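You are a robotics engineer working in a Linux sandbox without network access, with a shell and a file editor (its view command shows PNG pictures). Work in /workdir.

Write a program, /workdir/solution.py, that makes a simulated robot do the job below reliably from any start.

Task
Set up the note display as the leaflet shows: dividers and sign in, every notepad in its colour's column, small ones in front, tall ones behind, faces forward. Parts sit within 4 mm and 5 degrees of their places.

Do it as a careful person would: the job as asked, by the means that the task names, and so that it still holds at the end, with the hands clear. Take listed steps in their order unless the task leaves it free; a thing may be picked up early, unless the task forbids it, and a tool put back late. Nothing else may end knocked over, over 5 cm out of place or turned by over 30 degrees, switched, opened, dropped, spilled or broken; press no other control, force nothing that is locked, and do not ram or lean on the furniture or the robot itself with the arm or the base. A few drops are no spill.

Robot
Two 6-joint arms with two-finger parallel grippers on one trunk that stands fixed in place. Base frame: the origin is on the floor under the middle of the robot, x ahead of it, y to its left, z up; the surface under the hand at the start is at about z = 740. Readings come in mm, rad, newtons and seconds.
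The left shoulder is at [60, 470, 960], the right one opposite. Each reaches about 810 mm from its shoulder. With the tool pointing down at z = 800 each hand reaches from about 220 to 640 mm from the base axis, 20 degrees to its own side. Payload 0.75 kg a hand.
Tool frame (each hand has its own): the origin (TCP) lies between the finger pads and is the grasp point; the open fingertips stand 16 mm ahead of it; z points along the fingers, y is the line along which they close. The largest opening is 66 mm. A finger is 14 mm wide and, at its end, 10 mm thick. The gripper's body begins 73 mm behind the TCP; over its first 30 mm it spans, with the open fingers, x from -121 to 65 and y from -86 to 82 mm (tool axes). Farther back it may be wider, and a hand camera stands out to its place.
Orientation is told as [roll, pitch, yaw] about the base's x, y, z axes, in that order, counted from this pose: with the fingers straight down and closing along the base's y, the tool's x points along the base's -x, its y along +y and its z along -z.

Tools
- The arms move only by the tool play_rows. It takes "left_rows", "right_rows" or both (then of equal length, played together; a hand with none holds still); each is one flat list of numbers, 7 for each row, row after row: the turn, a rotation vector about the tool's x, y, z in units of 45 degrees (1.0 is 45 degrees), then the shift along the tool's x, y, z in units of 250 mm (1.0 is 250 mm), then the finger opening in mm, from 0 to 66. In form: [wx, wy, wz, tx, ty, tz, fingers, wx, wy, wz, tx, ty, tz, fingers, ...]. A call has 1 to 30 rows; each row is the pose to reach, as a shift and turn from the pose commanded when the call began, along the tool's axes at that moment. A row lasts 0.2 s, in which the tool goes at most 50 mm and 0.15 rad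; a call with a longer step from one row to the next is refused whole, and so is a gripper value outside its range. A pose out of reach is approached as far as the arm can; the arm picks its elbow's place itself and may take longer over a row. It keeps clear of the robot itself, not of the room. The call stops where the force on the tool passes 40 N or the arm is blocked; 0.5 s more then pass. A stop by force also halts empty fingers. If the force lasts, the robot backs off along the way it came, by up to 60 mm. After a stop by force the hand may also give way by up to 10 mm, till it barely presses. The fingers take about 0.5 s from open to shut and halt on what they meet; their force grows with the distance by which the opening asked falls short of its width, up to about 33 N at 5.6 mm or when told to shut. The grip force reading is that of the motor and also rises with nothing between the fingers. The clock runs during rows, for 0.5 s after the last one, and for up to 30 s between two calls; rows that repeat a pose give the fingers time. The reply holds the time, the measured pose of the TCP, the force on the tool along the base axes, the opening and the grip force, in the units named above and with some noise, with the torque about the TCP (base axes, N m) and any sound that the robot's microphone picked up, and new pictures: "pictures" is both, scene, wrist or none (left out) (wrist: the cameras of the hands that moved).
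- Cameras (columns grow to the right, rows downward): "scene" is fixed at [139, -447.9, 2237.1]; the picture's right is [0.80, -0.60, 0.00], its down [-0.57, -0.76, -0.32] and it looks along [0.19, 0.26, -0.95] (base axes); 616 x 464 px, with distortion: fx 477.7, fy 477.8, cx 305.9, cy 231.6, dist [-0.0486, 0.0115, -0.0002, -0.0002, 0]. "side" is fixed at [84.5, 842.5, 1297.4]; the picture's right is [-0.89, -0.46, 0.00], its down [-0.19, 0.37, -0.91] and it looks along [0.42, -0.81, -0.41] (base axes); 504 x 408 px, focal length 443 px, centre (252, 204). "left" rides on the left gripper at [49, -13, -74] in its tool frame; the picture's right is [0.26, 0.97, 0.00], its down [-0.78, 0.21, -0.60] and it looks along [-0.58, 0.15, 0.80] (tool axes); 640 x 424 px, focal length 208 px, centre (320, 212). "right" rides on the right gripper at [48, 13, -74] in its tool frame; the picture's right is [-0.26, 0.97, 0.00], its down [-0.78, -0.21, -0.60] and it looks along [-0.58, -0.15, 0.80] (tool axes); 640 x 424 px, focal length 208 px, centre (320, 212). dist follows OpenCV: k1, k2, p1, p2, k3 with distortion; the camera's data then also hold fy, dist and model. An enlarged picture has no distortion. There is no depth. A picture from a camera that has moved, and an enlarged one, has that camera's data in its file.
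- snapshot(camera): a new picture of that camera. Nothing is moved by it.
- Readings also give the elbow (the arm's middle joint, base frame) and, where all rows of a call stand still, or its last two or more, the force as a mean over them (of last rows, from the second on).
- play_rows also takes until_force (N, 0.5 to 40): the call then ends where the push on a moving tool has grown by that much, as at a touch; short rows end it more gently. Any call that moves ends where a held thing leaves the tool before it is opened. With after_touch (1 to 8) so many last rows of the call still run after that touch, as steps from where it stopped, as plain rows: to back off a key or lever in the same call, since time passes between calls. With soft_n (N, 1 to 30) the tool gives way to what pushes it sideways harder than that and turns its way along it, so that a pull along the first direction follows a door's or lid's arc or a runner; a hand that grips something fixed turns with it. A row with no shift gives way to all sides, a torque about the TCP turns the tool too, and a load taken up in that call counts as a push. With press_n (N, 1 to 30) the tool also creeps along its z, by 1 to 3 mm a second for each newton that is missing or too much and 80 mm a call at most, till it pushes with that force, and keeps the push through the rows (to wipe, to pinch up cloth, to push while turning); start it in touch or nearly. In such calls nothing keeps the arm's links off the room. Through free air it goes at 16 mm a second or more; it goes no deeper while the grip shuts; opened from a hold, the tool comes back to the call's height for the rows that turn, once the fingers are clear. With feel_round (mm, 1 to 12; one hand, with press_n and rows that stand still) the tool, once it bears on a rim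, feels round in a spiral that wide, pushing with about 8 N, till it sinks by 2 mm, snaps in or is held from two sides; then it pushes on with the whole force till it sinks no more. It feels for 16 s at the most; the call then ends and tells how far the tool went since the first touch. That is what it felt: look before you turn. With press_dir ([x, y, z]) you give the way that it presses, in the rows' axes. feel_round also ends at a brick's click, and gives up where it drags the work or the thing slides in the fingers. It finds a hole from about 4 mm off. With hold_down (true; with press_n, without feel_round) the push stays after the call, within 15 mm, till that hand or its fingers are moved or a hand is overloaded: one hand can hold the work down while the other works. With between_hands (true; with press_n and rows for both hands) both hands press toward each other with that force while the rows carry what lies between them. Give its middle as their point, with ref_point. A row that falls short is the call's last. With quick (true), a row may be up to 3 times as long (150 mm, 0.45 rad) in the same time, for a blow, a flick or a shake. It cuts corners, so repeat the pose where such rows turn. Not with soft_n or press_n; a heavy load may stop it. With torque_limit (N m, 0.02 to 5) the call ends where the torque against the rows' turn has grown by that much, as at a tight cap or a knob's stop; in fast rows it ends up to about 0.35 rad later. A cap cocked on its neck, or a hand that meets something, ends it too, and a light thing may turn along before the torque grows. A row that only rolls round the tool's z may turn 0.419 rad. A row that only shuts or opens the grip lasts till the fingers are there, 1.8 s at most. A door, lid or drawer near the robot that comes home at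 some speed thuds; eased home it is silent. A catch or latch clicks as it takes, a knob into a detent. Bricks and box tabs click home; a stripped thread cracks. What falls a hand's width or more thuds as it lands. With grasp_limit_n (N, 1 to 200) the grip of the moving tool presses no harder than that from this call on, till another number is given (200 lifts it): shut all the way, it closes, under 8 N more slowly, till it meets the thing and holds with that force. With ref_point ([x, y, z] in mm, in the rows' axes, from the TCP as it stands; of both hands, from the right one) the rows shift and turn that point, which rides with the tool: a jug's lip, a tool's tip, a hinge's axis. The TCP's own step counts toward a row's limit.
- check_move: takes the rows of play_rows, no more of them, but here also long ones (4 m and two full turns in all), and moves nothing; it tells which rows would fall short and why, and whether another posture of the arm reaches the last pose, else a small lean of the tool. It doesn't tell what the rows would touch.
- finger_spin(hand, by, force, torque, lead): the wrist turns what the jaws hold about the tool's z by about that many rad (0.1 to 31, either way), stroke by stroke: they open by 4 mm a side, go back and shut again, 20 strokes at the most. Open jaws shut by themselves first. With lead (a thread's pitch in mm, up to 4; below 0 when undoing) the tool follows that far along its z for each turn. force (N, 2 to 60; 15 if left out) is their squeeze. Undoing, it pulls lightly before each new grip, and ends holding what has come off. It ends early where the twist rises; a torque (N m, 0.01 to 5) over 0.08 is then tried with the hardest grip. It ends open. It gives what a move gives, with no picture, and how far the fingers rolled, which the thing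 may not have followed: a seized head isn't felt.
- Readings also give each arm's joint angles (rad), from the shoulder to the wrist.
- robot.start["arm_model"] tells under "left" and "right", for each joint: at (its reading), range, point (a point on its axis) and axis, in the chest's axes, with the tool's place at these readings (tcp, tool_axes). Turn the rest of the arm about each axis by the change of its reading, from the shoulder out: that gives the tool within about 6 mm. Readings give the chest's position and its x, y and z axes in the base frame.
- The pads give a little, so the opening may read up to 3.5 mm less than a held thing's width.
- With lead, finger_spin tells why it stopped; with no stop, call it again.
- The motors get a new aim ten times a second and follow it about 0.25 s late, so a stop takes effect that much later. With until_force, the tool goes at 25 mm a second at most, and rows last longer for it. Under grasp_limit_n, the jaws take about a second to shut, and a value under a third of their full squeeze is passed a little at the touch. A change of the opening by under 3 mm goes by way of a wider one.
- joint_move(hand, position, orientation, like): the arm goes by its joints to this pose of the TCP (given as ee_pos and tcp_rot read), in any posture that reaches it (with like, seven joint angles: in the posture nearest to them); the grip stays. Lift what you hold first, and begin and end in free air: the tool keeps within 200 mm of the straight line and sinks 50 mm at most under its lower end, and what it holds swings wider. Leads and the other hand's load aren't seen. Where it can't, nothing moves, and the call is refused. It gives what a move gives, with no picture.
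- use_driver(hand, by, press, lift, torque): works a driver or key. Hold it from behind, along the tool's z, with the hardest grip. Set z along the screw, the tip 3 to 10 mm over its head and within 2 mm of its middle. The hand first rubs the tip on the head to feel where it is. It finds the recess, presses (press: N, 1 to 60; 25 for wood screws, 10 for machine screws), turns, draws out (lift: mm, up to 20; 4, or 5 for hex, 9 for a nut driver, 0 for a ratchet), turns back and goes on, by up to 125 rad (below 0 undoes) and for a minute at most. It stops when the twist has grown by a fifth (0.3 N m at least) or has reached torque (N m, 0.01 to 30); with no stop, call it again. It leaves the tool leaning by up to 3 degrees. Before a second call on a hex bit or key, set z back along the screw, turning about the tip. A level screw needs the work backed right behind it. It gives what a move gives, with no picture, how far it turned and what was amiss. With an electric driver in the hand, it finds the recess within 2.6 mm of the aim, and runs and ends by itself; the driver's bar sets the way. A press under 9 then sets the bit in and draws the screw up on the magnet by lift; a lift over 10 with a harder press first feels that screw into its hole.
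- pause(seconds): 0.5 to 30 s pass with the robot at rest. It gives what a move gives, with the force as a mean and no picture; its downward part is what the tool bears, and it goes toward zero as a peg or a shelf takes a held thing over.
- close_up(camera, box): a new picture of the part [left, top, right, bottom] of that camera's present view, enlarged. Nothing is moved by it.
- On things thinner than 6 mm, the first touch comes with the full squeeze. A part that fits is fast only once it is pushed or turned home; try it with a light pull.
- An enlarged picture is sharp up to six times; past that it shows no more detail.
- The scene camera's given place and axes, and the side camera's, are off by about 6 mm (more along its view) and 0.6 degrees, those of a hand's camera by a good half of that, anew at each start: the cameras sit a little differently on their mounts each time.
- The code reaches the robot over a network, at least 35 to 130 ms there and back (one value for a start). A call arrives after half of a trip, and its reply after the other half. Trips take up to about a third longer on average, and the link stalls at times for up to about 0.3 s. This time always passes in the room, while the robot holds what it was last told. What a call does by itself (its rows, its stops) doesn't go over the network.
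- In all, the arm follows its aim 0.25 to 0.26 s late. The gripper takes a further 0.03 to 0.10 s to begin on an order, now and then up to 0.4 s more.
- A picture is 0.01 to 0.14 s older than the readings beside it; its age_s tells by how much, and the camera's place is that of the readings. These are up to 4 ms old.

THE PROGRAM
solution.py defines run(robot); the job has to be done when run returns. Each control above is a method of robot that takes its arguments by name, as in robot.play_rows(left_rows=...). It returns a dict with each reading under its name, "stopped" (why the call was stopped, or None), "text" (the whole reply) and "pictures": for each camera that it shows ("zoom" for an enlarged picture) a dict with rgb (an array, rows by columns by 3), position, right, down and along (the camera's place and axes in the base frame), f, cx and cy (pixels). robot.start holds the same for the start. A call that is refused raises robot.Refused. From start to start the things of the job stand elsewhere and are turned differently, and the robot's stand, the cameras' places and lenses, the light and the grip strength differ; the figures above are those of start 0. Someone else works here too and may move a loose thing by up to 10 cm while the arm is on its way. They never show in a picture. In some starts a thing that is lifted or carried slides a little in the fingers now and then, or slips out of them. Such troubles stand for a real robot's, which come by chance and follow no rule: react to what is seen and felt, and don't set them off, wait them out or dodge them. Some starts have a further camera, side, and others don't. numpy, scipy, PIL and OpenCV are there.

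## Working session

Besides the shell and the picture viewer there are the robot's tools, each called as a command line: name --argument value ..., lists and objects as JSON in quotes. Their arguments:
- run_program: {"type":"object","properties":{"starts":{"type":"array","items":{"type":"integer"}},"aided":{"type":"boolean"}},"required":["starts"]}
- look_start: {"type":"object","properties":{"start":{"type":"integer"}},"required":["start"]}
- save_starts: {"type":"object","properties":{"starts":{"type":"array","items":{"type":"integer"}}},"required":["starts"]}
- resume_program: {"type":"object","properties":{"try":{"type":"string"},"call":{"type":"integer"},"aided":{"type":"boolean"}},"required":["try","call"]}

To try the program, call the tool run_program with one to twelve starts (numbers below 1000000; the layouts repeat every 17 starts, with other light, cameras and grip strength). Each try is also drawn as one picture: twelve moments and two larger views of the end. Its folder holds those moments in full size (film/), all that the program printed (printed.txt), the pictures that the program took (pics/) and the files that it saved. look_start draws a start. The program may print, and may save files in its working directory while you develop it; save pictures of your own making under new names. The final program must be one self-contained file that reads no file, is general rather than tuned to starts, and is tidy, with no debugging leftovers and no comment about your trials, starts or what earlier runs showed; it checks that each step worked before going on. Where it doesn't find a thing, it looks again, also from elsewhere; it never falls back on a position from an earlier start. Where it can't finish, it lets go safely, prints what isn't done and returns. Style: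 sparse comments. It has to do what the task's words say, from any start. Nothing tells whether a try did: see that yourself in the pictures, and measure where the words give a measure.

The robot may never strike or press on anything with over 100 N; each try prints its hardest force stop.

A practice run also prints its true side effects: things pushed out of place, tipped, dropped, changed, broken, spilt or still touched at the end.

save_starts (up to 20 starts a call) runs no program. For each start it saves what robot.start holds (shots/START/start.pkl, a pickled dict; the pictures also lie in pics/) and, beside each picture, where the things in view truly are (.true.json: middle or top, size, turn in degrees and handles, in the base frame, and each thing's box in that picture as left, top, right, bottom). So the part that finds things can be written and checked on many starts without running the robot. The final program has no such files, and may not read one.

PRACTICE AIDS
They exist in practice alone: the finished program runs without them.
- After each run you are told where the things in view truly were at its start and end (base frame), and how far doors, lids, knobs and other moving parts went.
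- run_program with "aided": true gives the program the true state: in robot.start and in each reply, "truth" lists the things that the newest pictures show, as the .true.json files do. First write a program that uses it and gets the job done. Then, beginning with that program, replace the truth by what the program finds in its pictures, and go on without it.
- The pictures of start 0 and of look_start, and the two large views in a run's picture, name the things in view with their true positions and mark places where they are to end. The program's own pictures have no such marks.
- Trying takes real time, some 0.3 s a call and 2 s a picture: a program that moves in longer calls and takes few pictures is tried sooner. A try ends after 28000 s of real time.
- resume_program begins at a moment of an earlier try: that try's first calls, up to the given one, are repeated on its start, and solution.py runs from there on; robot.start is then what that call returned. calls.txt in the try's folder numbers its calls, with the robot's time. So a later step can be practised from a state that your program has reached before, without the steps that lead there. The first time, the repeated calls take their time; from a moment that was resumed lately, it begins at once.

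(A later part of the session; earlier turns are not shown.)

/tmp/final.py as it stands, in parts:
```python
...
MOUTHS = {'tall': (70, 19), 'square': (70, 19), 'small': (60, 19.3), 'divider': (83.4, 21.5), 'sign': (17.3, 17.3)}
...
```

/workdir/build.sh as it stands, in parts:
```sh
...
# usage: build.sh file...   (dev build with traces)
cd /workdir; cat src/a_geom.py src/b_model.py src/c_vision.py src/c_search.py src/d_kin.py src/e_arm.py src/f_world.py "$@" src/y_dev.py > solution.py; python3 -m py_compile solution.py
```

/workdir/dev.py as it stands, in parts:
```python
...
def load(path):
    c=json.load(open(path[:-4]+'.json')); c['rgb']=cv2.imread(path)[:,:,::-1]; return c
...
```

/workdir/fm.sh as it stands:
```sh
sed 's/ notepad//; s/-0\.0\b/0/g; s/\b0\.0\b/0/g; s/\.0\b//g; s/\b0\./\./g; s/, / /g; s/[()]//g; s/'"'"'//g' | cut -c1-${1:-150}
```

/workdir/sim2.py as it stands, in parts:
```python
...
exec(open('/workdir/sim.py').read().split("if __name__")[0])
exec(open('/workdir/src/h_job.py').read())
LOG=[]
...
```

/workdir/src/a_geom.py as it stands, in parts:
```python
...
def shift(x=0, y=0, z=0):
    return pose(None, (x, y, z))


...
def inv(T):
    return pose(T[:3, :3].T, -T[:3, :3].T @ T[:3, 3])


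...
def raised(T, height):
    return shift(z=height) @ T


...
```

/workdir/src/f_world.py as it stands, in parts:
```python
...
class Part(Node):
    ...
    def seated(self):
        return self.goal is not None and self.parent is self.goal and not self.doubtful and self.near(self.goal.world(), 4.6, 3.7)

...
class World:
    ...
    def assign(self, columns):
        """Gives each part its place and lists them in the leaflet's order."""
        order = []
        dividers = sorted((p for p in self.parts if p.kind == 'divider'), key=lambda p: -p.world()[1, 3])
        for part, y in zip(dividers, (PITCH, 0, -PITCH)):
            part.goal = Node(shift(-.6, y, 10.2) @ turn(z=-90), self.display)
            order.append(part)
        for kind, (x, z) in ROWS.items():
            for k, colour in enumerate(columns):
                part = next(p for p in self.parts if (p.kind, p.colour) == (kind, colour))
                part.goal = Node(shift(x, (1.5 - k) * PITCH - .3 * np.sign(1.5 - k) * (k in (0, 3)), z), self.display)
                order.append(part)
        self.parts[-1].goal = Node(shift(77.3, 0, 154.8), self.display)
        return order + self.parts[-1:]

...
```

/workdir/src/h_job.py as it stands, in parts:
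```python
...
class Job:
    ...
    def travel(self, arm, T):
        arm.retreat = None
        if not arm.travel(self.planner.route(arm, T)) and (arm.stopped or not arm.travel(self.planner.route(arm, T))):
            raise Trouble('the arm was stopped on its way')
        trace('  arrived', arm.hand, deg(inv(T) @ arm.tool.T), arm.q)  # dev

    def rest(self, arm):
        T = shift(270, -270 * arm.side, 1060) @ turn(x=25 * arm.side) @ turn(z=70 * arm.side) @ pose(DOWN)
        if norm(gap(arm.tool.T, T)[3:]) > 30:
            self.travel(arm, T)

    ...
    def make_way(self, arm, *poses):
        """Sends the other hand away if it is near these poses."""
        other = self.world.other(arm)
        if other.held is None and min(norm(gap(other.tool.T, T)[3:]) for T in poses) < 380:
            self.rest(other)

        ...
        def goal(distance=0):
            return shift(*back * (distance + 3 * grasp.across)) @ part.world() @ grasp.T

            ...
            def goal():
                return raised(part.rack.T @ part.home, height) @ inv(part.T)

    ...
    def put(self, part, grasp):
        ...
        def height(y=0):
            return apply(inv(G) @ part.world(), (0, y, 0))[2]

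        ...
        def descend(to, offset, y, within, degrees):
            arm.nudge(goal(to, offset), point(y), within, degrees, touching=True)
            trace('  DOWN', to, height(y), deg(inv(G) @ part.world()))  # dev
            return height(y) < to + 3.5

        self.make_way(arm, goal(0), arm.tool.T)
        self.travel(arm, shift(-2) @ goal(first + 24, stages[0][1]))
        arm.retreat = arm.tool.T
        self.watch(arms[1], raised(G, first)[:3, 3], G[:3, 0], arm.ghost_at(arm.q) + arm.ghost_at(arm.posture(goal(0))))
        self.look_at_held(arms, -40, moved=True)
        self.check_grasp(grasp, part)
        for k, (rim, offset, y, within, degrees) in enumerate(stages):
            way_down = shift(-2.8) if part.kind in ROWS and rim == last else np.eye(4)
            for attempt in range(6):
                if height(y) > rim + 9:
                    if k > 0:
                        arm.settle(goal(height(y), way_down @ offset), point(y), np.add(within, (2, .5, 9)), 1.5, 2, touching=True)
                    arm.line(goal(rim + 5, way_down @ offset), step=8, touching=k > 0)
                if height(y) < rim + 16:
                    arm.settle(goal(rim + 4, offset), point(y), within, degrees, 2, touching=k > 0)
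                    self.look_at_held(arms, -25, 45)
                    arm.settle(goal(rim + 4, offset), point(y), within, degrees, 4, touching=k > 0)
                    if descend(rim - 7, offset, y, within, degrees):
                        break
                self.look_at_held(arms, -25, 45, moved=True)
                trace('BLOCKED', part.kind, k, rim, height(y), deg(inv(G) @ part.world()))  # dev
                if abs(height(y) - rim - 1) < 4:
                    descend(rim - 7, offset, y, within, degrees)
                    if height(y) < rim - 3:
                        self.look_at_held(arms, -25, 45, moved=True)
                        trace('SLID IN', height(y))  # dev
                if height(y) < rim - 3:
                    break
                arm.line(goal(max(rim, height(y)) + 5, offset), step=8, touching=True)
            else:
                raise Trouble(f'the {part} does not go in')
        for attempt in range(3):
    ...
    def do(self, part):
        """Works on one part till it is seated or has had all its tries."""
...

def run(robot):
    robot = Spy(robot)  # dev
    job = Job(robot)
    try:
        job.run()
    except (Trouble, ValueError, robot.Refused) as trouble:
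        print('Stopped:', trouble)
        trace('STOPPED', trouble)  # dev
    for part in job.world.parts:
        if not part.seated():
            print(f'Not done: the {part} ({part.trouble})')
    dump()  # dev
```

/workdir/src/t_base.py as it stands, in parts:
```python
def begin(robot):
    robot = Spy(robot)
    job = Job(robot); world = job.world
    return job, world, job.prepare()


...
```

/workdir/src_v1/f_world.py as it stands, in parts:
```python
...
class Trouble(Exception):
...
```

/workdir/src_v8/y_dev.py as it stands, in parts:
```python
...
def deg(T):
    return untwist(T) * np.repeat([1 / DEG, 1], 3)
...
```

```bash
cd /workdir && awk '/PLAN sign/{c=1} /^CHECK/{c=0} c' runs/041_start54/trace.txt | grep -E 'PLAN|DOWN|BLOCKED|SLID|RELEASE|PLACED|TROUBLE|INHAND|settled [34]' | ./fm.sh 110;  awk '/PLAN sign/{c=1} /^CHECK/{c=0} c' runs/041_start54/trace.txt | grep -B3 BLOCKED | grep 'look left' | ./fm.sh 110
```

```text
PLAN sign 5.49 |l tilt -30 lean 0 roll 1 th 4 at [0 0 60] |r tilt 60 lean 0 roll -1 th 4 at [0 -50 60] [0 1.5]
  settled 4 [-.1 0 .6 -.4 -.1 1.5]
INHAND 33 [.4 -.3 .2 .5 0 1.2]
INHAND 32.8 [-1 -.6 0 -.1 .1 1.7]
  settled 4 [-.1 -.2 -.3 -.6 .9 1]
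  DOWN 10.3 12.06 [3.2 .7 .3 -.2 .8 17.6]
  settled 4 [0 -.9 -.5 -.3 -1.1 -1]
  DOWN 10.3 21.73 [3 .9 .4 1.6 .8 16.5]
BLOCKED sign 1 17.3 21.34 [3 1.7 0 .9 .5 16.2]
  DOWN 10.3 19.31 [2.9 1.7 -.1 2.8 .8 14.2]
  settled 4 [-.5 -.4 .2 -1.4 .2 1.5]
  DOWN 10.3 19.14 [4.2 .5 -.2 1.6 -.2 11.9]
BLOCKED sign 1 17.3 19.1 [4 -.2 -.3 1.6 -.4 12.2]
  DOWN 10.3 17.26 [4.4 .1 -.2 2.2 .3 9.7]
  settled 4 [-.3 -.6 -.3 0 -1 -.9]
  DOWN 10.3 20.52 [3.2 .6 .3 1.4 1.2 14.9]
BLOCKED sign 1 17.3 20.78 [3.3 1.1 -.2 1.3 .4 15.1]
  DOWN 10.3 17.48 [3.4 1.2 -.2 2.2 1.2 11.6]
  settled 4 [-1.1 .9 .3 -1.1 .3 -.4]
  DOWN 10.3 17.66 [4.4 -1.1 -.2 1.6 0 10]
BLOCKED sign 1 17.3 17.5 [4.4 -1.6 -.1 1 -.2 9.8]
  DOWN 10.3 15.62 [4.4 -1.1 -.2 .9 -.2 7.9]
  settled 4 [-.9 -.2 -.2 -.1 -1.4 -2.3]
  DOWN 10.3 17.02 [3.6 .8 -.1 1 .4 10.7]
BLOCKED sign 1 17.3 17.04 [3.3 .5 -.4 1.5 -.2 11.3]
  DOWN 10.3 15.23 [2.9 -.1 -.1 2.8 -.6 10.2]
  settled 4 [-.9 .7 -.3 -.2 -.2 -2.2]
  DOWN 10.3 18.18 [4.1 .1 .1 1.8 .1 11]
BLOCKED sign 1 17.3 17.86 [3.9 .5 -.4 1.5 -.3 11]
  DOWN 10.3 16.98 [3.9 .1 -.1 2.5 -.1 10.2]
TROUBLE the sign does not go in [.1 66 33.2 3.4] [606.3 -84.9 914.7] call 1214
PLAN sign 1.17 |r tilt 61 lean 0 roll -1 th 3.7 at [0 -49 59] [0 1.5]
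INHAND 33 [-.5 -.1 .2 -1 0 -.3]
  settled 4 [.2 0 0 0 .1 .7]
  DOWN 10.3 13.58 [2.9 0 .3 0 1.3 18.6]
  settled 3 [.4 -.4 -.2 .2 -.2 -1.7]
  DOWN 10.3 21.47 [2.9 -.1 .7 .5 -.2 16.5]
BLOCKED sign 1 17.3 22.06 [2.8 .4 .7 .3 -.4 17.1]
  DOWN 10.3 21.68 [3.2 .5 .5 .6 .4 16.2]
  settled 4 [-.5 .8 -.2 .9 .2 -2.5]
  DOWN 10.3 13.24 [3.7 -.4 -.4 1.9 .1 6.8]
  DOWN 1.5 .17 [.2 .3 -.6 1 -1.3 .2]
RELEASE [.1 .1 -1 1.8 -1 1.4]
PLACED sign .8 [-.1 -1.1 0 1.5 -1.1 0]
  look left .76 [0 0 0 .2 -.5 .2] [.81 [-.1 .8 -.5 -.2 -.1 -.1] ] 301
  look left .76 [0 0 0 .5 -.2 .1] [.79 [-.3 -.4 .1 .6 .4 .1] ] 305
  look left .76 [0 0 0 .5 -.1 .2] [.81 [0 .4 -.5 .1 -.5 .3] ] 309
  look left .76 [0 -.1 0 .5 -.1 .1] [.79 [0 -.4 .2 0 -.1 .8] ] 313
  look left .76 [0 -.1 0 .5 0 0] [.79 [-.4 -.3 -.2 .7 -.6 1.1] ] 317
  look left .76 [0 -.1 0 .4 0 .1] [.79 [-.2 .4 -.4 -.1 -.3 .5] ] 321
  look left .75 [0 0 0 -.1 -.5 .2] [.8 [.1 .4 -.1 -.2 .4 -.1] ] 333
```

```bash
cd /workdir && python3 - <<'EOF'
import pickle,numpy as np
np.set_printoptions(suppress=True,linewidth=160)
M=pickle.load(open('runs/041_start54/moves.pkl','rb'))
idx=[i for i,m in enumerate(M) if m[0]=='right' and m[1]]
i0=[i for i in idx if i>len(M)-130][0]
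prev=None
n=0
for i in range(i0-1,len(M)):
    m=M[i]
    if m[0]!='right': continue
    hand,touch,q,turned,tgt,got,going,way,lag,usual,k=m
    if prev is not None and touch and n<34:
        n+=1
        print(k,'ask',((tgt-prev)*1000).round().astype(int),'got',((got-prev)*1000).round().astype(int),'extra',((lag-usual)*1000).round().astype(int))
    prev=got
print(got.round(2))
EOF
grep -n "FRICTION =\|SAG =\|SCATTER =\|WEIGHTS =" src/*.py
```

```text
3 ask [ -5  34   0  15   0 -38] got [ -4  34  -8  10   0 -29] extra [ 3 -3  0 -5 -8  8]
1 ask [  2  10   4   5  -6 -10] got [ 3 13  1  2 -4 -9] extra [ 2  1 -3 -2 -2  0]
3 ask [  0  25   0  14 -10 -30] got [  1  27   5  11  -9 -31] extra [ 3  0  2 -2 -3 -1]
1 ask [  0   0   0   4 -11  -6] got [ 0  3 -1  0 -7 -1] extra [ 3  3  1 -3  0  4]
2 ask [ -5  32  -6  17  -1 -36] got [ -6  37  -6  19  -4 -42] extra [ 0  4  5  3 -3 -7]
1 ask [ 0  0  0  9 -3 -6] got [ 0  0  0 10 -2 -8] extra [ 0  3  5  2 -2 -3]
3 ask [  0  24   0   9 -11 -22] got [  0  29  -5   9  -9 -18] extra [ 0  3  0  1 -2  3]
3 ask [  0  29 -11   0   0 -18] got [  0  31 -12   1  -4 -15] extra [ 1  0  3  2 -6  1]
3 ask [ 0 17  0  5  0 -3] got [-1 14  4  6 -1 -9] extra [ 0  1 -2  0  1 -6]
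1 ask [  0   0  -5 -10   0   4] got [ 0  1 -1 -2  0  3] extra [ 0  2  6  7  1 -3]
1 ask [ 0  0 -3 -6  0  0] got [ 0  0 -1  0  0  0] extra [ 0  2  4  5  2 -3]
1 ask [ 0  0  0 -4  0 -5] got [ 0  2 -3  0  0  0] extra [0 4 1 3 2 4]
1 ask [ 0  0  0 -7  0 -9] got [ 0  0 -1 -2  0  1] extra [ 0  4  1  3  1 10]
1 ask [ 0  0  0 -6  0 -9] got [ 0  0  0  0  0 -1] extra [0 4 0 5 1 8]
1 ask [  0   0   0  -6   0 -10] got [ 0  2 -4 -1  3 -1] extra [ 0  6 -4  4  5  9]
3 ask [ 0 15 -3 -7  0 -8] got [ 0  2 -2  0 -1  0] extra [  0 -10   4   7   4   8]
3 ask [  0  13   0  -5   0 -25] got [ -1  10 -11   0   1   1] extra [-1  0 -6  4  5 26]
2 ask [  1 -39  55   7 -19 -45] got [  0 -34  46   8 -14 -39] extra [-2  8 -8  1  5  6]
1 ask [ 0  5  0  0  0 -5] got [  0   1  20  12 -13 -13] extra [-2 -1 12 13 -9 -8]
1 ask [  0  -6   8   0   0 -15] got [-1  2  2 -1  1 -2] extra [-4 11 -7 11 -7 14]
1 ask [ 0 -6  9  4  0 -5] got [ 1 -2  2 -2 -1  0] extra [-3  6 -6 -6 -8  5]
1 ask [ 0 -7  7  2  0 -6] got [0 0 0 1 1 1] extra [-3 10 -8 -2 -7  7]
1 ask [ 0 -6  7  3  0 -7] got [0 0 0 1 0 0] extra [-3  9 -7 -2 -7  7]
1 ask [ 0 -6  6  0  0 -6] got [ 0 -2  3  0 -2  0] extra [-3  7 -4 -1 -9  7]
2 ask [  0  14   3   3   0 -20] got [ -3   4   9  16  -2 -16] extra [ -6  -6   6  13 -11   4]
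2 ask [  0  11   7   3   0 -16] got [-2  6  4 10  0 -9] extra [ -8  -2  -2   7 -11   7]
2 ask [  5 -16 -16 -33   8  36] got [  4 -17 -20 -26   9  37] extra [ 0  1 -1  6 -1 -1]
1 ask [ 0  5  0 -5  2  0] got [ 1  1 -2 -5  3  3] extra [ 1 -1 -2 -1 -2  2]
1 ask [ 0  4  0 -2  0  0] got [ 0  0 -1  0  2 -1] extra [ 0  0 -3  1  0  1]
1 ask [ 0 11 -6  0  0  2] got [  0  11 -10   1   1   7] extra [ 1  4 -1  2  1  2]
1 ask [ 0  0  0 -6  0  4] got [ 0  1 -1  0  0  1] extra [ 1  5 -2  5  2 -5]
1 ask [ 0  0  0 -6  0  3] got [ 0 -1  1 -1 -1  1] extra [ 1  4 -1  4  0 -4]
1 ask [ 0  0  0 -6  0  0] got [ 0  1 -2  0  2  1] extra [ 1  5 -3  4  2 -3]
3 ask [ 0 17 -5 -8  0 -7] got [ 1  7 -8 -1  0  2] extra [ 1 -6  0  6  2  9]
[ 0.51 -0.44  2.06  0.41  1.26 -0.79]
src/d_kin.py:6:FRICTION = np.array([3, 0, 0, 3, 4, 4]) / 1000
src/d_kin.py:7:SAG = np.array([0, 47, 23, 70, 0, 0]) / 1000
src/d_kin.py:9:SCATTER = np.array([1.2, 2, 2, 1.5, 1.5, 1.5]) / 1000
src/d_kin.py:90:WEIGHTS = np.array([200, 200, 200, 1, 1, 1.])
```

```bash
cd /workdir && python3 - <<'EOF'
def sub(f,a,b,n=1):
    s=open(f).read(); assert s.count(a)>=1,(f,a); open(f,'w').write(s.replace(a,b) if n==0 else s.replace(a,b,n))
sub('src/f_world.py',"shift(77.3, 0, 154.8)","shift(77.8, 0, 154.8)")
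sub('src/h_job.py','''                if abs(height(y) - rim - 1) < 4:
                    descend(rim - 7, offset, y, within, degrees)
''','''                if abs(height(y) - rim - 1) < 4 + firmer / 3:
                    descend(rim - 7 - firmer, offset, y, within, degrees)
''')
sub('src/h_job.py','''rim == last else np.eye(4)
''','''rim == last else np.eye(4)
            firmer = 6 * (part.kind == 'sign' and k > 0)
''')
open('src/t_sign.py','w').write('''

def run(robot):
    job, world, order = begin(robot)
    job.do(order[-1])
    t = [x for x in robot.snapshot(camera='scene')['truth'] if 'sign' in x['name']] if isinstance(robot.snapshot(camera='scene')['truth'], list) else [x for x in robot.snapshot(camera='scene')['truth']['things'] if 'sign' in x['name']]
    print(order[-1].seated(), order[-1].tries, deg(order[-1].T).round(1), [(x['centre'], x['tilt']) for x in t])
    for arm in world.arms: job.rest(arm)
''')
open('src/t_giveup.py','w').write('''

def run(robot):
    global TRIES
    TRIES = 2
    _put = Job.put
    def put(self, part, grasp):
        self.make_way(grasp.arm, part.goal.world(), grasp.arm.tool.T)
        self.travel(grasp.arm, raised(part.goal.world(), MOUTHS[part.kind][0] + 25) @ inv(part.T))
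        raise Trouble('forced')
    Job.put = put
    _assign = World.assign
    World.assign = lambda self, c: [_assign(self, c)[k] for k in (0, 15)]
    _run(robot)
'''.replace('\n\ndef run','\n\n_run = run\ndef run',1))
EOF
./build.sh src/g_plan.py src/h_job.py src/t_base.py src/t_sign.py && python3 chk.py | head -3
```

```text
unused globals {'fell', 'pad_shape', 'fetch', 'true_of', 'T00', 'run'}
unused methods {'__str__', 'persistent_load', '__getattr__', 'persistent_id'}
unread attrs set()
```

run_program --starts '[54,49,42,55,45,57]' --aided true

```text
start 54: the program ran to its end; ended at 175 s after 161 calls; force stops 0; side effects: none; picture: runs/042_start54/film.png
truly, at the start (base frame, mm): small bagged notepad middle [396.0, 185.0, 784.0], turned -96.0 degrees; small bagged notepad middle [436.0, 181.0, 784.0], turned -96.0 degrees; square bagged notepad middle [475.0, 176.0, 796.0], turned -96.0 degrees; square bagged notepad middle [515.0, 172.0, 796.0], turned -96.0 degrees; tall bagged notepad middle [555.0, 167.0, 812.0], turned -96.0 degrees; tall bagged notepad middle [595.0, 163.0, 812.0], turned -96.0 degrees; small bagged notepad middle [379.0, -353.0, 784.0], turned -90.0 degrees; small bagged notepad middle [419.0, -353.0, 784.0], turned -90.0 degrees; square bagged notepad middle [459.0, -353.0, 796.0], turned -90.0 degrees; square bagged notepad middle [499.0, -353.0, 796.0], turned -90.0 degrees; tall bagged notepad middle [539.0, -352.0, 812.0], turned -90.0 degrees; tall bagged notepad middle [579.0, -352.0, 812.0], turned -90.0 degrees; display divider middle [581.0, -489.0, 805.0], turned -125.0 degrees; display divider middle [564.0, -514.0, 805.0], turned -125.0 degrees; display divider middle [546.0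, -538.0, 805.0], turned -125.0 degrees; header sign middle [490.0, 284.0, 788.0], turned -3.0 degrees
truly, at the end (base frame, mm): small bagged notepad middle [396.0, 185.0, 784.0], turned -96.0 degrees; small bagged notepad middle [436.0, 181.0, 784.0], turned -96.0 degrees; square bagged notepad middle [475.0, 176.0, 796.0], turned -96.0 degrees; square bagged notepad middle [515.0, 172.0, 796.0], turned -96.0 degrees; tall bagged notepad middle [555.0, 167.0, 812.0], turned -96.0 degrees; tall bagged notepad middle [595.0, 163.0, 812.0], turned -96.0 degrees; small bagged notepad middle [379.0, -353.0, 784.0], turned -90.0 degrees; small bagged notepad middle [419.0, -353.0, 784.0], turned -90.0 degrees; square bagged notepad middle [459.0, -353.0, 796.0], turned -90.0 degrees; square bagged notepad middle [499.0, -353.0, 796.0], turned -90.0 degrees; tall bagged notepad middle [539.0, -352.0, 812.0], turned -90.0 degrees; tall bagged notepad middle [579.0, -352.0, 812.0], turned -90.0 degrees; display divider middle [581.0, -489.0, 805.0], turned -125.0 degrees; display divider middle [564.0, -514.0, 805.0], turned -125.0 degrees; display divider middle [546.0, -538.0, 805.0], turned -125.0 degrees; header sign middle [603.0, -91.0, 937.0], turned -90.0 degrees
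True 2 [ 0.  -1.2  0.2  1.5 -1.   0.1] [([603.0, -91.0, 937.0], 0)]

start 49: the program ran to its end; ended at 136 s after 122 calls; force stops 0; side effects: none; picture: runs/042_start49/film.png
truly, at the start (base frame, mm): small bagged notepad middle [356.0, 165.0, 784.0], turned -91.0 degrees; small bagged notepad middle [396.0, 164.0, 784.0], turned -91.0 degrees; square bagged notepad middle [436.0, 163.0, 796.0], turned -91.0 degrees; square bagged notepad middle [476.0, 162.0, 796.0], turned -91.0 degrees; tall bagged notepad middle [516.0, 161.0, 812.0], turned -91.0 degrees; tall bagged notepad middle [556.0, 160.0, 812.0], turned -91.0 degrees; small bagged notepad middle [401.0, -357.0, 784.0], turned -88.0 degrees; small bagged notepad middle [441.0, -356.0, 784.0], turned -88.0 degrees; square bagged notepad middle [481.0, -355.0, 796.0], turned -88.0 degrees; square bagged notepad middle [521.0, -353.0, 796.0], turned -88.0 degrees; tall bagged notepad middle [561.0, -352.0, 812.0], turned -88.0 degrees; tall bagged notepad middle [601.0, -351.0, 812.0], turned -88.0 degrees; display divider middle [514.0, -454.0, 805.0], turned -78.0 degrees; display divider middle [520.0, -483.0, 805.0], turned -78.0 degrees; display divider middle [527.0, -512.0, 805.0], turned -78.0 degrees; header sign middle [534.0, 322.0, 788.0], turned 3.0 degrees
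truly, at the end (base frame, mm): small bagged notepad middle [356.0, 165.0, 784.0], turned -91.0 degrees; small bagged notepad middle [396.0, 164.0, 784.0], turned -91.0 degrees; square bagged notepad middle [436.0, 163.0, 796.0], turned -91.0 degrees; square bagged notepad middle [476.0, 162.0, 796.0], turned -91.0 degrees; tall bagged notepad middle [516.0, 161.0, 812.0], turned -91.0 degrees; tall bagged notepad middle [556.0, 160.0, 812.0], turned -91.0 degrees; small bagged notepad middle [401.0, -357.0, 784.0], turned -88.0 degrees; small bagged notepad middle [441.0, -356.0, 784.0], turned -88.0 degrees; square bagged notepad middle [481.0, -355.0, 796.0], turned -88.0 degrees; square bagged notepad middle [521.0, -353.0, 796.0], turned -88.0 degrees; tall bagged notepad middle [561.0, -352.0, 812.0], turned -88.0 degrees; tall bagged notepad middle [601.0, -351.0, 812.0], turned -88.0 degrees; display divider middle [514.0, -454.0, 805.0], turned -78.0 degrees; display divider middle [520.0, -483.0, 805.0], turned -78.0 degrees; display divider middle [527.0, -512.0, 805.0], turned -78.0 degrees; header sign middle [601.0, -90.0, 938.0], turned -90.0 degrees
True 1 [ 0.1 -1.9  0.4  0.4 -0.6 -0.1] [([601.0, -90.0, 938.0], 2)]

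start 42: the program ran to its end; ended at 142 s after 135 calls; force stops 0; side effects: none; picture: runs/042_start42/film.png
truly, at the start (base frame, mm): small bagged notepad middle [350.0, 182.0, 784.0], turned -91.0 degrees; small bagged notepad middle [390.0, 181.0, 784.0], turned -91.0 degrees; square bagged notepad middle [430.0, 181.0, 796.0], turned -91.0 degrees; square bagged notepad middle [469.0, 180.0, 796.0], turned -91.0 degrees; tall bagged notepad middle [509.0, 180.0, 812.0], turned -91.0 degrees; tall bagged notepad middle [549.0, 180.0, 812.0], turned -91.0 degrees; small bagged notepad middle [405.0, -336.0, 784.0], turned -94.0 degrees; small bagged notepad middle [445.0, -339.0, 784.0], turned -94.0 degrees; square bagged notepad middle [485.0, -342.0, 796.0], turned -94.0 degrees; square bagged notepad middle [525.0, -344.0, 796.0], turned -94.0 degrees; tall bagged notepad middle [565.0, -347.0, 812.0], turned -94.0 degrees; tall bagged notepad middle [605.0, -350.0, 812.0], turned -94.0 degrees; display divider middle [522.0, -451.0, 805.0], turned -86.0 degrees; display divider middle [524.0, -481.0, 805.0], turned -86.0 degrees; display divider middle [526.0, -511.0, 805.0], turned -86.0 degrees; header sign middle [478.0, 323.0, 788.0], turned 4.0 degrees
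truly, at the end (base frame, mm): small bagged notepad middle [350.0, 182.0, 784.0], turned -91.0 degrees; small bagged notepad middle [390.0, 181.0, 784.0], turned -91.0 degrees; square bagged notepad middle [430.0, 181.0, 796.0], turned -91.0 degrees; square bagged notepad middle [469.0, 180.0, 796.0], turned -91.0 degrees; tall bagged notepad middle [509.0, 180.0, 812.0], turned -91.0 degrees; tall bagged notepad middle [549.0, 180.0, 812.0], turned -91.0 degrees; small bagged notepad middle [405.0, -336.0, 784.0], turned -94.0 degrees; small bagged notepad middle [445.0, -339.0, 784.0], turned -94.0 degrees; square bagged notepad middle [485.0, -342.0, 796.0], turned -94.0 degrees; square bagged notepad middle [525.0, -344.0, 796.0], turned -94.0 degrees; tall bagged notepad middle [565.0, -347.0, 812.0], turned -94.0 degrees; tall bagged notepad middle [605.0, -350.0, 812.0], turned -94.0 degrees; display divider middle [522.0, -451.0, 805.0], turned -86.0 degrees; display divider middle [524.0, -481.0, 805.0], turned -86.0 degrees; display divider middle [526.0, -511.0, 805.0], turned -86.0 degrees; header sign middle [603.0, -90.0, 937.0], turned -90.0 degrees
True 1 [ 0.  -0.9  0.1  1.6 -0.5 -0.1] [([603.0, -90.0, 937.0], 0)]

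start 55: the program ran to its end; ended at 145 s after 132 calls; force stops 0; side effects: none; picture: runs/042_start55/film.png
truly, at the start (base frame, mm): small bagged notepad middle [313.0, 175.0, 784.0], turned -91.0 degrees; small bagged notepad middle [353.0, 174.0, 784.0], turned -91.0 degrees; square bagged notepad middle [393.0, 173.0, 796.0], turned -91.0 degrees; square bagged notepad middle [433.0, 172.0, 796.0], turned -91.0 degrees; tall bagged notepad middle [473.0, 171.0, 812.0], turned -91.0 degrees; tall bagged notepad middle [513.0, 170.0, 812.0], turned -91.0 degrees; small bagged notepad middle [314.0, -357.0, 784.0], turned -84.0 degrees; small bagged notepad middle [354.0, -353.0, 784.0], turned -84.0 degrees; square bagged notepad middle [394.0, -349.0, 796.0], turned -84.0 degrees; square bagged notepad middle [434.0, -345.0, 796.0], turned -84.0 degrees; tall bagged notepad middle [474.0, -341.0, 812.0], turned -84.0 degrees; tall bagged notepad middle [513.0, -336.0, 812.0], turned -84.0 degrees; display divider middle [469.0, -482.0, 805.0], turned -63.0 degrees; display divider middle [483.0, -509.0, 805.0], turned -63.0 degrees; display divider middle [497.0, -535.0, 805.0], turned -63.0 degrees; header sign middle [373.0, 290.0, 788.0], turned 2.0 degrees
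truly, at the end (base frame, mm): small bagged notepad middle [313.0, 175.0, 784.0], turned -91.0 degrees; small bagged notepad middle [353.0, 174.0, 784.0], turned -91.0 degrees; square bagged notepad middle [393.0, 173.0, 796.0], turned -91.0 degrees; square bagged notepad middle [433.0, 172.0, 796.0], turned -91.0 degrees; tall bagged notepad middle [473.0, 171.0, 812.0], turned -91.0 degrees; tall bagged notepad middle [513.0, 170.0, 812.0], turned -91.0 degrees; small bagged notepad middle [314.0, -357.0, 784.0], turned -84.0 degrees; small bagged notepad middle [354.0, -353.0, 784.0], turned -84.0 degrees; square bagged notepad middle [394.0, -349.0, 796.0], turned -84.0 degrees; square bagged notepad middle [434.0, -345.0, 796.0], turned -84.0 degrees; tall bagged notepad middle [474.0, -341.0, 812.0], turned -84.0 degrees; tall bagged notepad middle [513.0, -336.0, 812.0], turned -84.0 degrees; display divider middle [469.0, -482.0, 805.0], turned -63.0 degrees; display divider middle [483.0, -509.0, 805.0], turned -63.0 degrees; display divider middle [497.0, -535.0, 805.0], turned -63.0 degrees; header sign middle [553.0, -91.0, 937.0], turned -90.0 degrees
True 1 [ 0.1  0.1  0.3  0.3 -1.  -0.5] [([553.0, -91.0, 937.0], 0)]

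start 45: the program ran to its end; ended at 142 s after 133 calls; force stops 0; side effects: none; picture: runs/042_start45/film.png
truly, at the start (base frame, mm): small bagged notepad middle [362.0, 154.0, 784.0], turned -86.0 degrees; small bagged notepad middle [401.0, 156.0, 784.0], turned -86.0 degrees; square bagged notepad middle [441.0, 159.0, 796.0], turned -86.0 degrees; square bagged notepad middle [481.0, 161.0, 796.0], turned -86.0 degrees; tall bagged notepad middle [521.0, 164.0, 812.0], turned -86.0 degrees; tall bagged notepad middle [561.0, 166.0, 812.0], turned -86.0 degrees; small bagged notepad middle [403.0, -347.0, 784.0], turned -87.0 degrees; small bagged notepad middle [443.0, -345.0, 784.0], turned -87.0 degrees; square bagged notepad middle [483.0, -343.0, 796.0], turned -87.0 degrees; square bagged notepad middle [522.0, -341.0, 796.0], turned -87.0 degrees; tall bagged notepad middle [562.0, -339.0, 812.0], turned -87.0 degrees; tall bagged notepad middle [602.0, -337.0, 812.0], turned -87.0 degrees; display divider middle [435.0, -479.0, 805.0], turned -127.0 degrees; display divider middle [416.0, -502.0, 805.0], turned -127.0 degrees; display divider middle [398.0, -526.0, 805.0], turned -127.0 degrees; header sign middle [499.0, 274.0, 788.0], turned 2.0 degrees
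truly, at the end (base frame, mm): small bagged notepad middle [362.0, 154.0, 784.0], turned -86.0 degrees; small bagged notepad middle [401.0, 156.0, 784.0], turned -86.0 degrees; square bagged notepad middle [441.0, 159.0, 796.0], turned -86.0 degrees; square bagged notepad middle [481.0, 161.0, 796.0], turned -86.0 degrees; tall bagged notepad middle [521.0, 164.0, 812.0], turned -86.0 degrees; tall bagged notepad middle [561.0, 166.0, 812.0], turned -86.0 degrees; small bagged notepad middle [403.0, -347.0, 784.0], turned -87.0 degrees; small bagged notepad middle [443.0, -345.0, 784.0], turned -87.0 degrees; square bagged notepad middle [483.0, -343.0, 796.0], turned -87.0 degrees; square bagged notepad middle [522.0, -341.0, 796.0], turned -87.0 degrees; tall bagged notepad middle [562.0, -339.0, 812.0], turned -87.0 degrees; tall bagged notepad middle [602.0, -337.0, 812.0], turned -87.0 degrees; display divider middle [435.0, -479.0, 805.0], turned -127.0 degrees; display divider middle [416.0, -502.0, 805.0], turned -127.0 degrees; display divider middle [398.0, -526.0, 805.0], turned -127.0 degrees; header sign middle [602.0, -90.0, 937.0], turned -90.0 degrees
True 1 [ 0.1  1.5  0.7 -0.5 -0.7 -0.5] [([602.0, -90.0, 937.0], 0)]

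start 57: the program ran to its end; ended at 147 s after 135 calls; force stops 0; side effects: none; picture: runs/042_start57/film.png
truly, at the start (base frame, mm): small bagged notepad middle [385.0, 159.0, 784.0], turned -85.0 degrees; small bagged notepad middle [425.0, 162.0, 784.0], turned -85.0 degrees; square bagged notepad middle [464.0, 166.0, 796.0], turned -85.0 degrees; square bagged notepad middle [504.0, 169.0, 796.0], turned -85.0 degrees; tall bagged notepad middle [544.0, 172.0, 812.0], turned -85.0 degrees; tall bagged notepad middle [584.0, 176.0, 812.0], turned -85.0 degrees; small bagged notepad middle [363.0, -338.0, 784.0], turned -89.0 degrees; small bagged notepad middle [403.0, -338.0, 784.0], turned -89.0 degrees; square bagged notepad middle [443.0, -337.0, 796.0], turned -89.0 degrees; square bagged notepad middle [483.0, -337.0, 796.0], turned -89.0 degrees; tall bagged notepad middle [523.0, -336.0, 812.0], turned -89.0 degrees; tall bagged notepad middle [563.0, -335.0, 812.0], turned -89.0 degrees; display divider middle [602.0, -476.0, 805.0], turned -101.0 degrees; display divider middle [597.0, -505.0, 805.0], turned -101.0 degrees; display divider middle [591.0, -535.0, 805.0], turned -101.0 degrees; header sign middle [511.0, 326.0, 788.0], turned 7.0 degrees
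truly, at the end (base frame, mm): small bagged notepad middle [385.0, 159.0, 784.0], turned -85.0 degrees; small bagged notepad middle [425.0, 162.0, 784.0], turned -85.0 degrees; square bagged notepad middle [464.0, 166.0, 796.0], turned -85.0 degrees; square bagged notepad middle [504.0, 169.0, 796.0], turned -85.0 degrees; tall bagged notepad middle [544.0, 172.0, 812.0], turned -85.0 degrees; tall bagged notepad middle [584.0, 176.0, 812.0], turned -85.0 degrees; small bagged notepad middle [363.0, -338.0, 784.0], turned -89.0 degrees; small bagged notepad middle [403.0, -338.0, 784.0], turned -89.0 degrees; square bagged notepad middle [443.0, -337.0, 796.0], turned -89.0 degrees; square bagged notepad middle [483.0, -337.0, 796.0], turned -89.0 degrees; tall bagged notepad middle [523.0, -336.0, 812.0], turned -89.0 degrees; tall bagged notepad middle [563.0, -335.0, 812.0], turned -89.0 degrees; display divider middle [602.0, -476.0, 805.0], turned -101.0 degrees; display divider middle [597.0, -505.0, 805.0], turned -101.0 degrees; display divider middle [591.0, -535.0, 805.0], turned -101.0 degrees; header sign middle [602.0, -91.0, 937.0], turned -90.0 degrees
True 1 [-0.   2.5  0.5 -1.5 -0.9 -1.2] [([602.0, -91.0, 937.0], 0)]
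```

```bash
cd /workdir; ls; cat src/t_giveup.py; cat build.sh; wc -l src/*.py
```

```text
D.pkl
G.pkl
G2.pkl
__pycache__
arr.py
ba2.py
build.sh
chk.py
dev.py
dr.py
dr2.py
ds.py
dv.sh
ev.sh
fm.sh
keep37
lo.py
mont.py
pics
pl.py
plt.py
rec006.pkl
rl.py
rp.py
runs
shots
sim.py
sim2.py
sim3.py
solution.py
src
src_v1
src_v2
src_v3
src_v4
src_v5
src_v6
src_v7
src_v8
start0
tf.sh
tidy.py
tr.sh
v
vw.py


_run = run
def run(robot):
    global TRIES
    TRIES = 2
    _put = Job.put
    def put(self, part, grasp):
        self.make_way(grasp.arm, part.goal.world(), grasp.arm.tool.T)
        self.travel(grasp.arm, raised(part.goal.world(), MOUTHS[part.kind][0] + 25) @ inv(part.T))
        raise Trouble('forced')
    Job.put = put
    _assign = World.assign
    World.assign = lambda self, c: [_assign(self, c)[k] for k in (0, 15)]
    _run(robot)
#!/bin/bash
# usage: build.sh file...   (dev build with traces)
cd /workdir; cat src/a_geom.py src/b_model.py src/c_vision.py src/c_search.py src/d_kin.py src/e_arm.py src/f_world.py "$@" src/y_dev.py > solution.py; python3 -m py_compile solution.py
   177 src/a_geom.py
    82 src/b_model.py
    29 src/b_model_param.py
   131 src/c_search.py
   364 src/c_vision.py
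   100 src/d_kin.py
   288 src/e_arm.py
   330 src/f_world.py
   314 src/g_plan.py
   456 src/h_job.py
    31 src/t_base.py
    64 src/t_drop.py
    47 src/t_drop2.py
    47 src/t_drop3.py
    25 src/t_exp.py
    46 src/t_exp2.py
    46 src/t_exp3.py
    15 src/t_giveup.py
    21 src/t_rack.py
   205 src/t_scan.py
     6 src/t_short.py
     8 src/t_sign.py
    46 src/t_test1.py
    32 src/t_test2.py
    41 src/x_base.py
    84 src/y_dev.py
  3035 total
```

```bash
cd /workdir; cat tr.sh; cat ev.sh; ls runs | tail -20; grep -n -i "sign" runs/042_start54/trace.txt | head -60
```

```text
#!/bin/bash
# usage: tr.sh run start [tail lines]
tail -n ${3:-30} runs/$1_start$2/trace.txt | sed 's/ flip False//g; s/ notepad//; s/-0\.0\b/0/g; s/\b0\.0\b/0/g; s/\.0\b//g; s/\b0\./\./g; s/, / /g; s/[()]//g; s/'"'"'//g' | cut -c1-${4:-170}
#!/bin/bash
# usage: ev.sh run  -> events of each try
for d in runs/$1_start*; do echo "== $d $(grep -c BLOCKED $d/trace.txt) blocked ($(grep BLOCKED $d/trace.txt | awk '{print $2 $3}' | sort | uniq -c | awk '{printf "%s:%s ",$2,$1}')) $(grep clock $d/trace.txt | tail -1) min review $(awk '/^CHECK/{c=1} c' $d/trace.txt | grep review | grep -oE ' 0\.[0-9]+ [0-9.]+ [[a]' | sort | head -1)"; grep -E '^(TROUBLE|FOUND|MISSED|STOPPED|rack)' $d/trace.txt | sed 's/ notepad//; s/-0\.0\b/0/g; s/\.0\b//g; s/, / /g; s/[()]//g' | cut -c1-130 | head -${2:-12}; done
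039_start49
040_start0
040_start2
040_start3
041_start48
041_start50
041_start51
041_start52
041_start53
041_start54
041_start55
041_start56
041_start57
041_start58
042_start42
042_start45
042_start49
042_start54
042_start55
042_start57
33:PLAN sign 5.76 |l tilt -30 lean 0 roll 1 th 4.0 at [0, 0, 60] |r tilt 60 lean 0 roll -1 th 4.0 at [0, -50, 60] [0.0, 1.5] [428.1, 47.9, 914.1]
40:CLOSED sign 3.1 32.6 [-0.6, -0.3, -0.0, 0.1, 0.5, 0.8]
57:TROUBLE the sign is not seen in the hand [(33.4, 3.1), (0.0, 65.7)] [428.3, 47.5, 915.5] call 70
70:PLAN sign 5.28 |l tilt -30 lean 0 roll 1 th 3.4 at [0, 1, 60] |r tilt 60 lean 0 roll -1 th 4.0 at [0, -50, 60] [0.0, 1.5] [428.3, 47.5, 914.2]
91:CLOSED sign 3.4 33.0 [0.2, -0.5, -0.0, -0.2, -0.6, 1.1]
116:BLOCKED sign 1 17.3 16.48 [3.8, 0.7, -0.0, 1.3, -0.4, 9.8]
127:PLACED sign 0.81 [0.0, -1.2, 0.2, 1.5, -1.0, 0.1]
```

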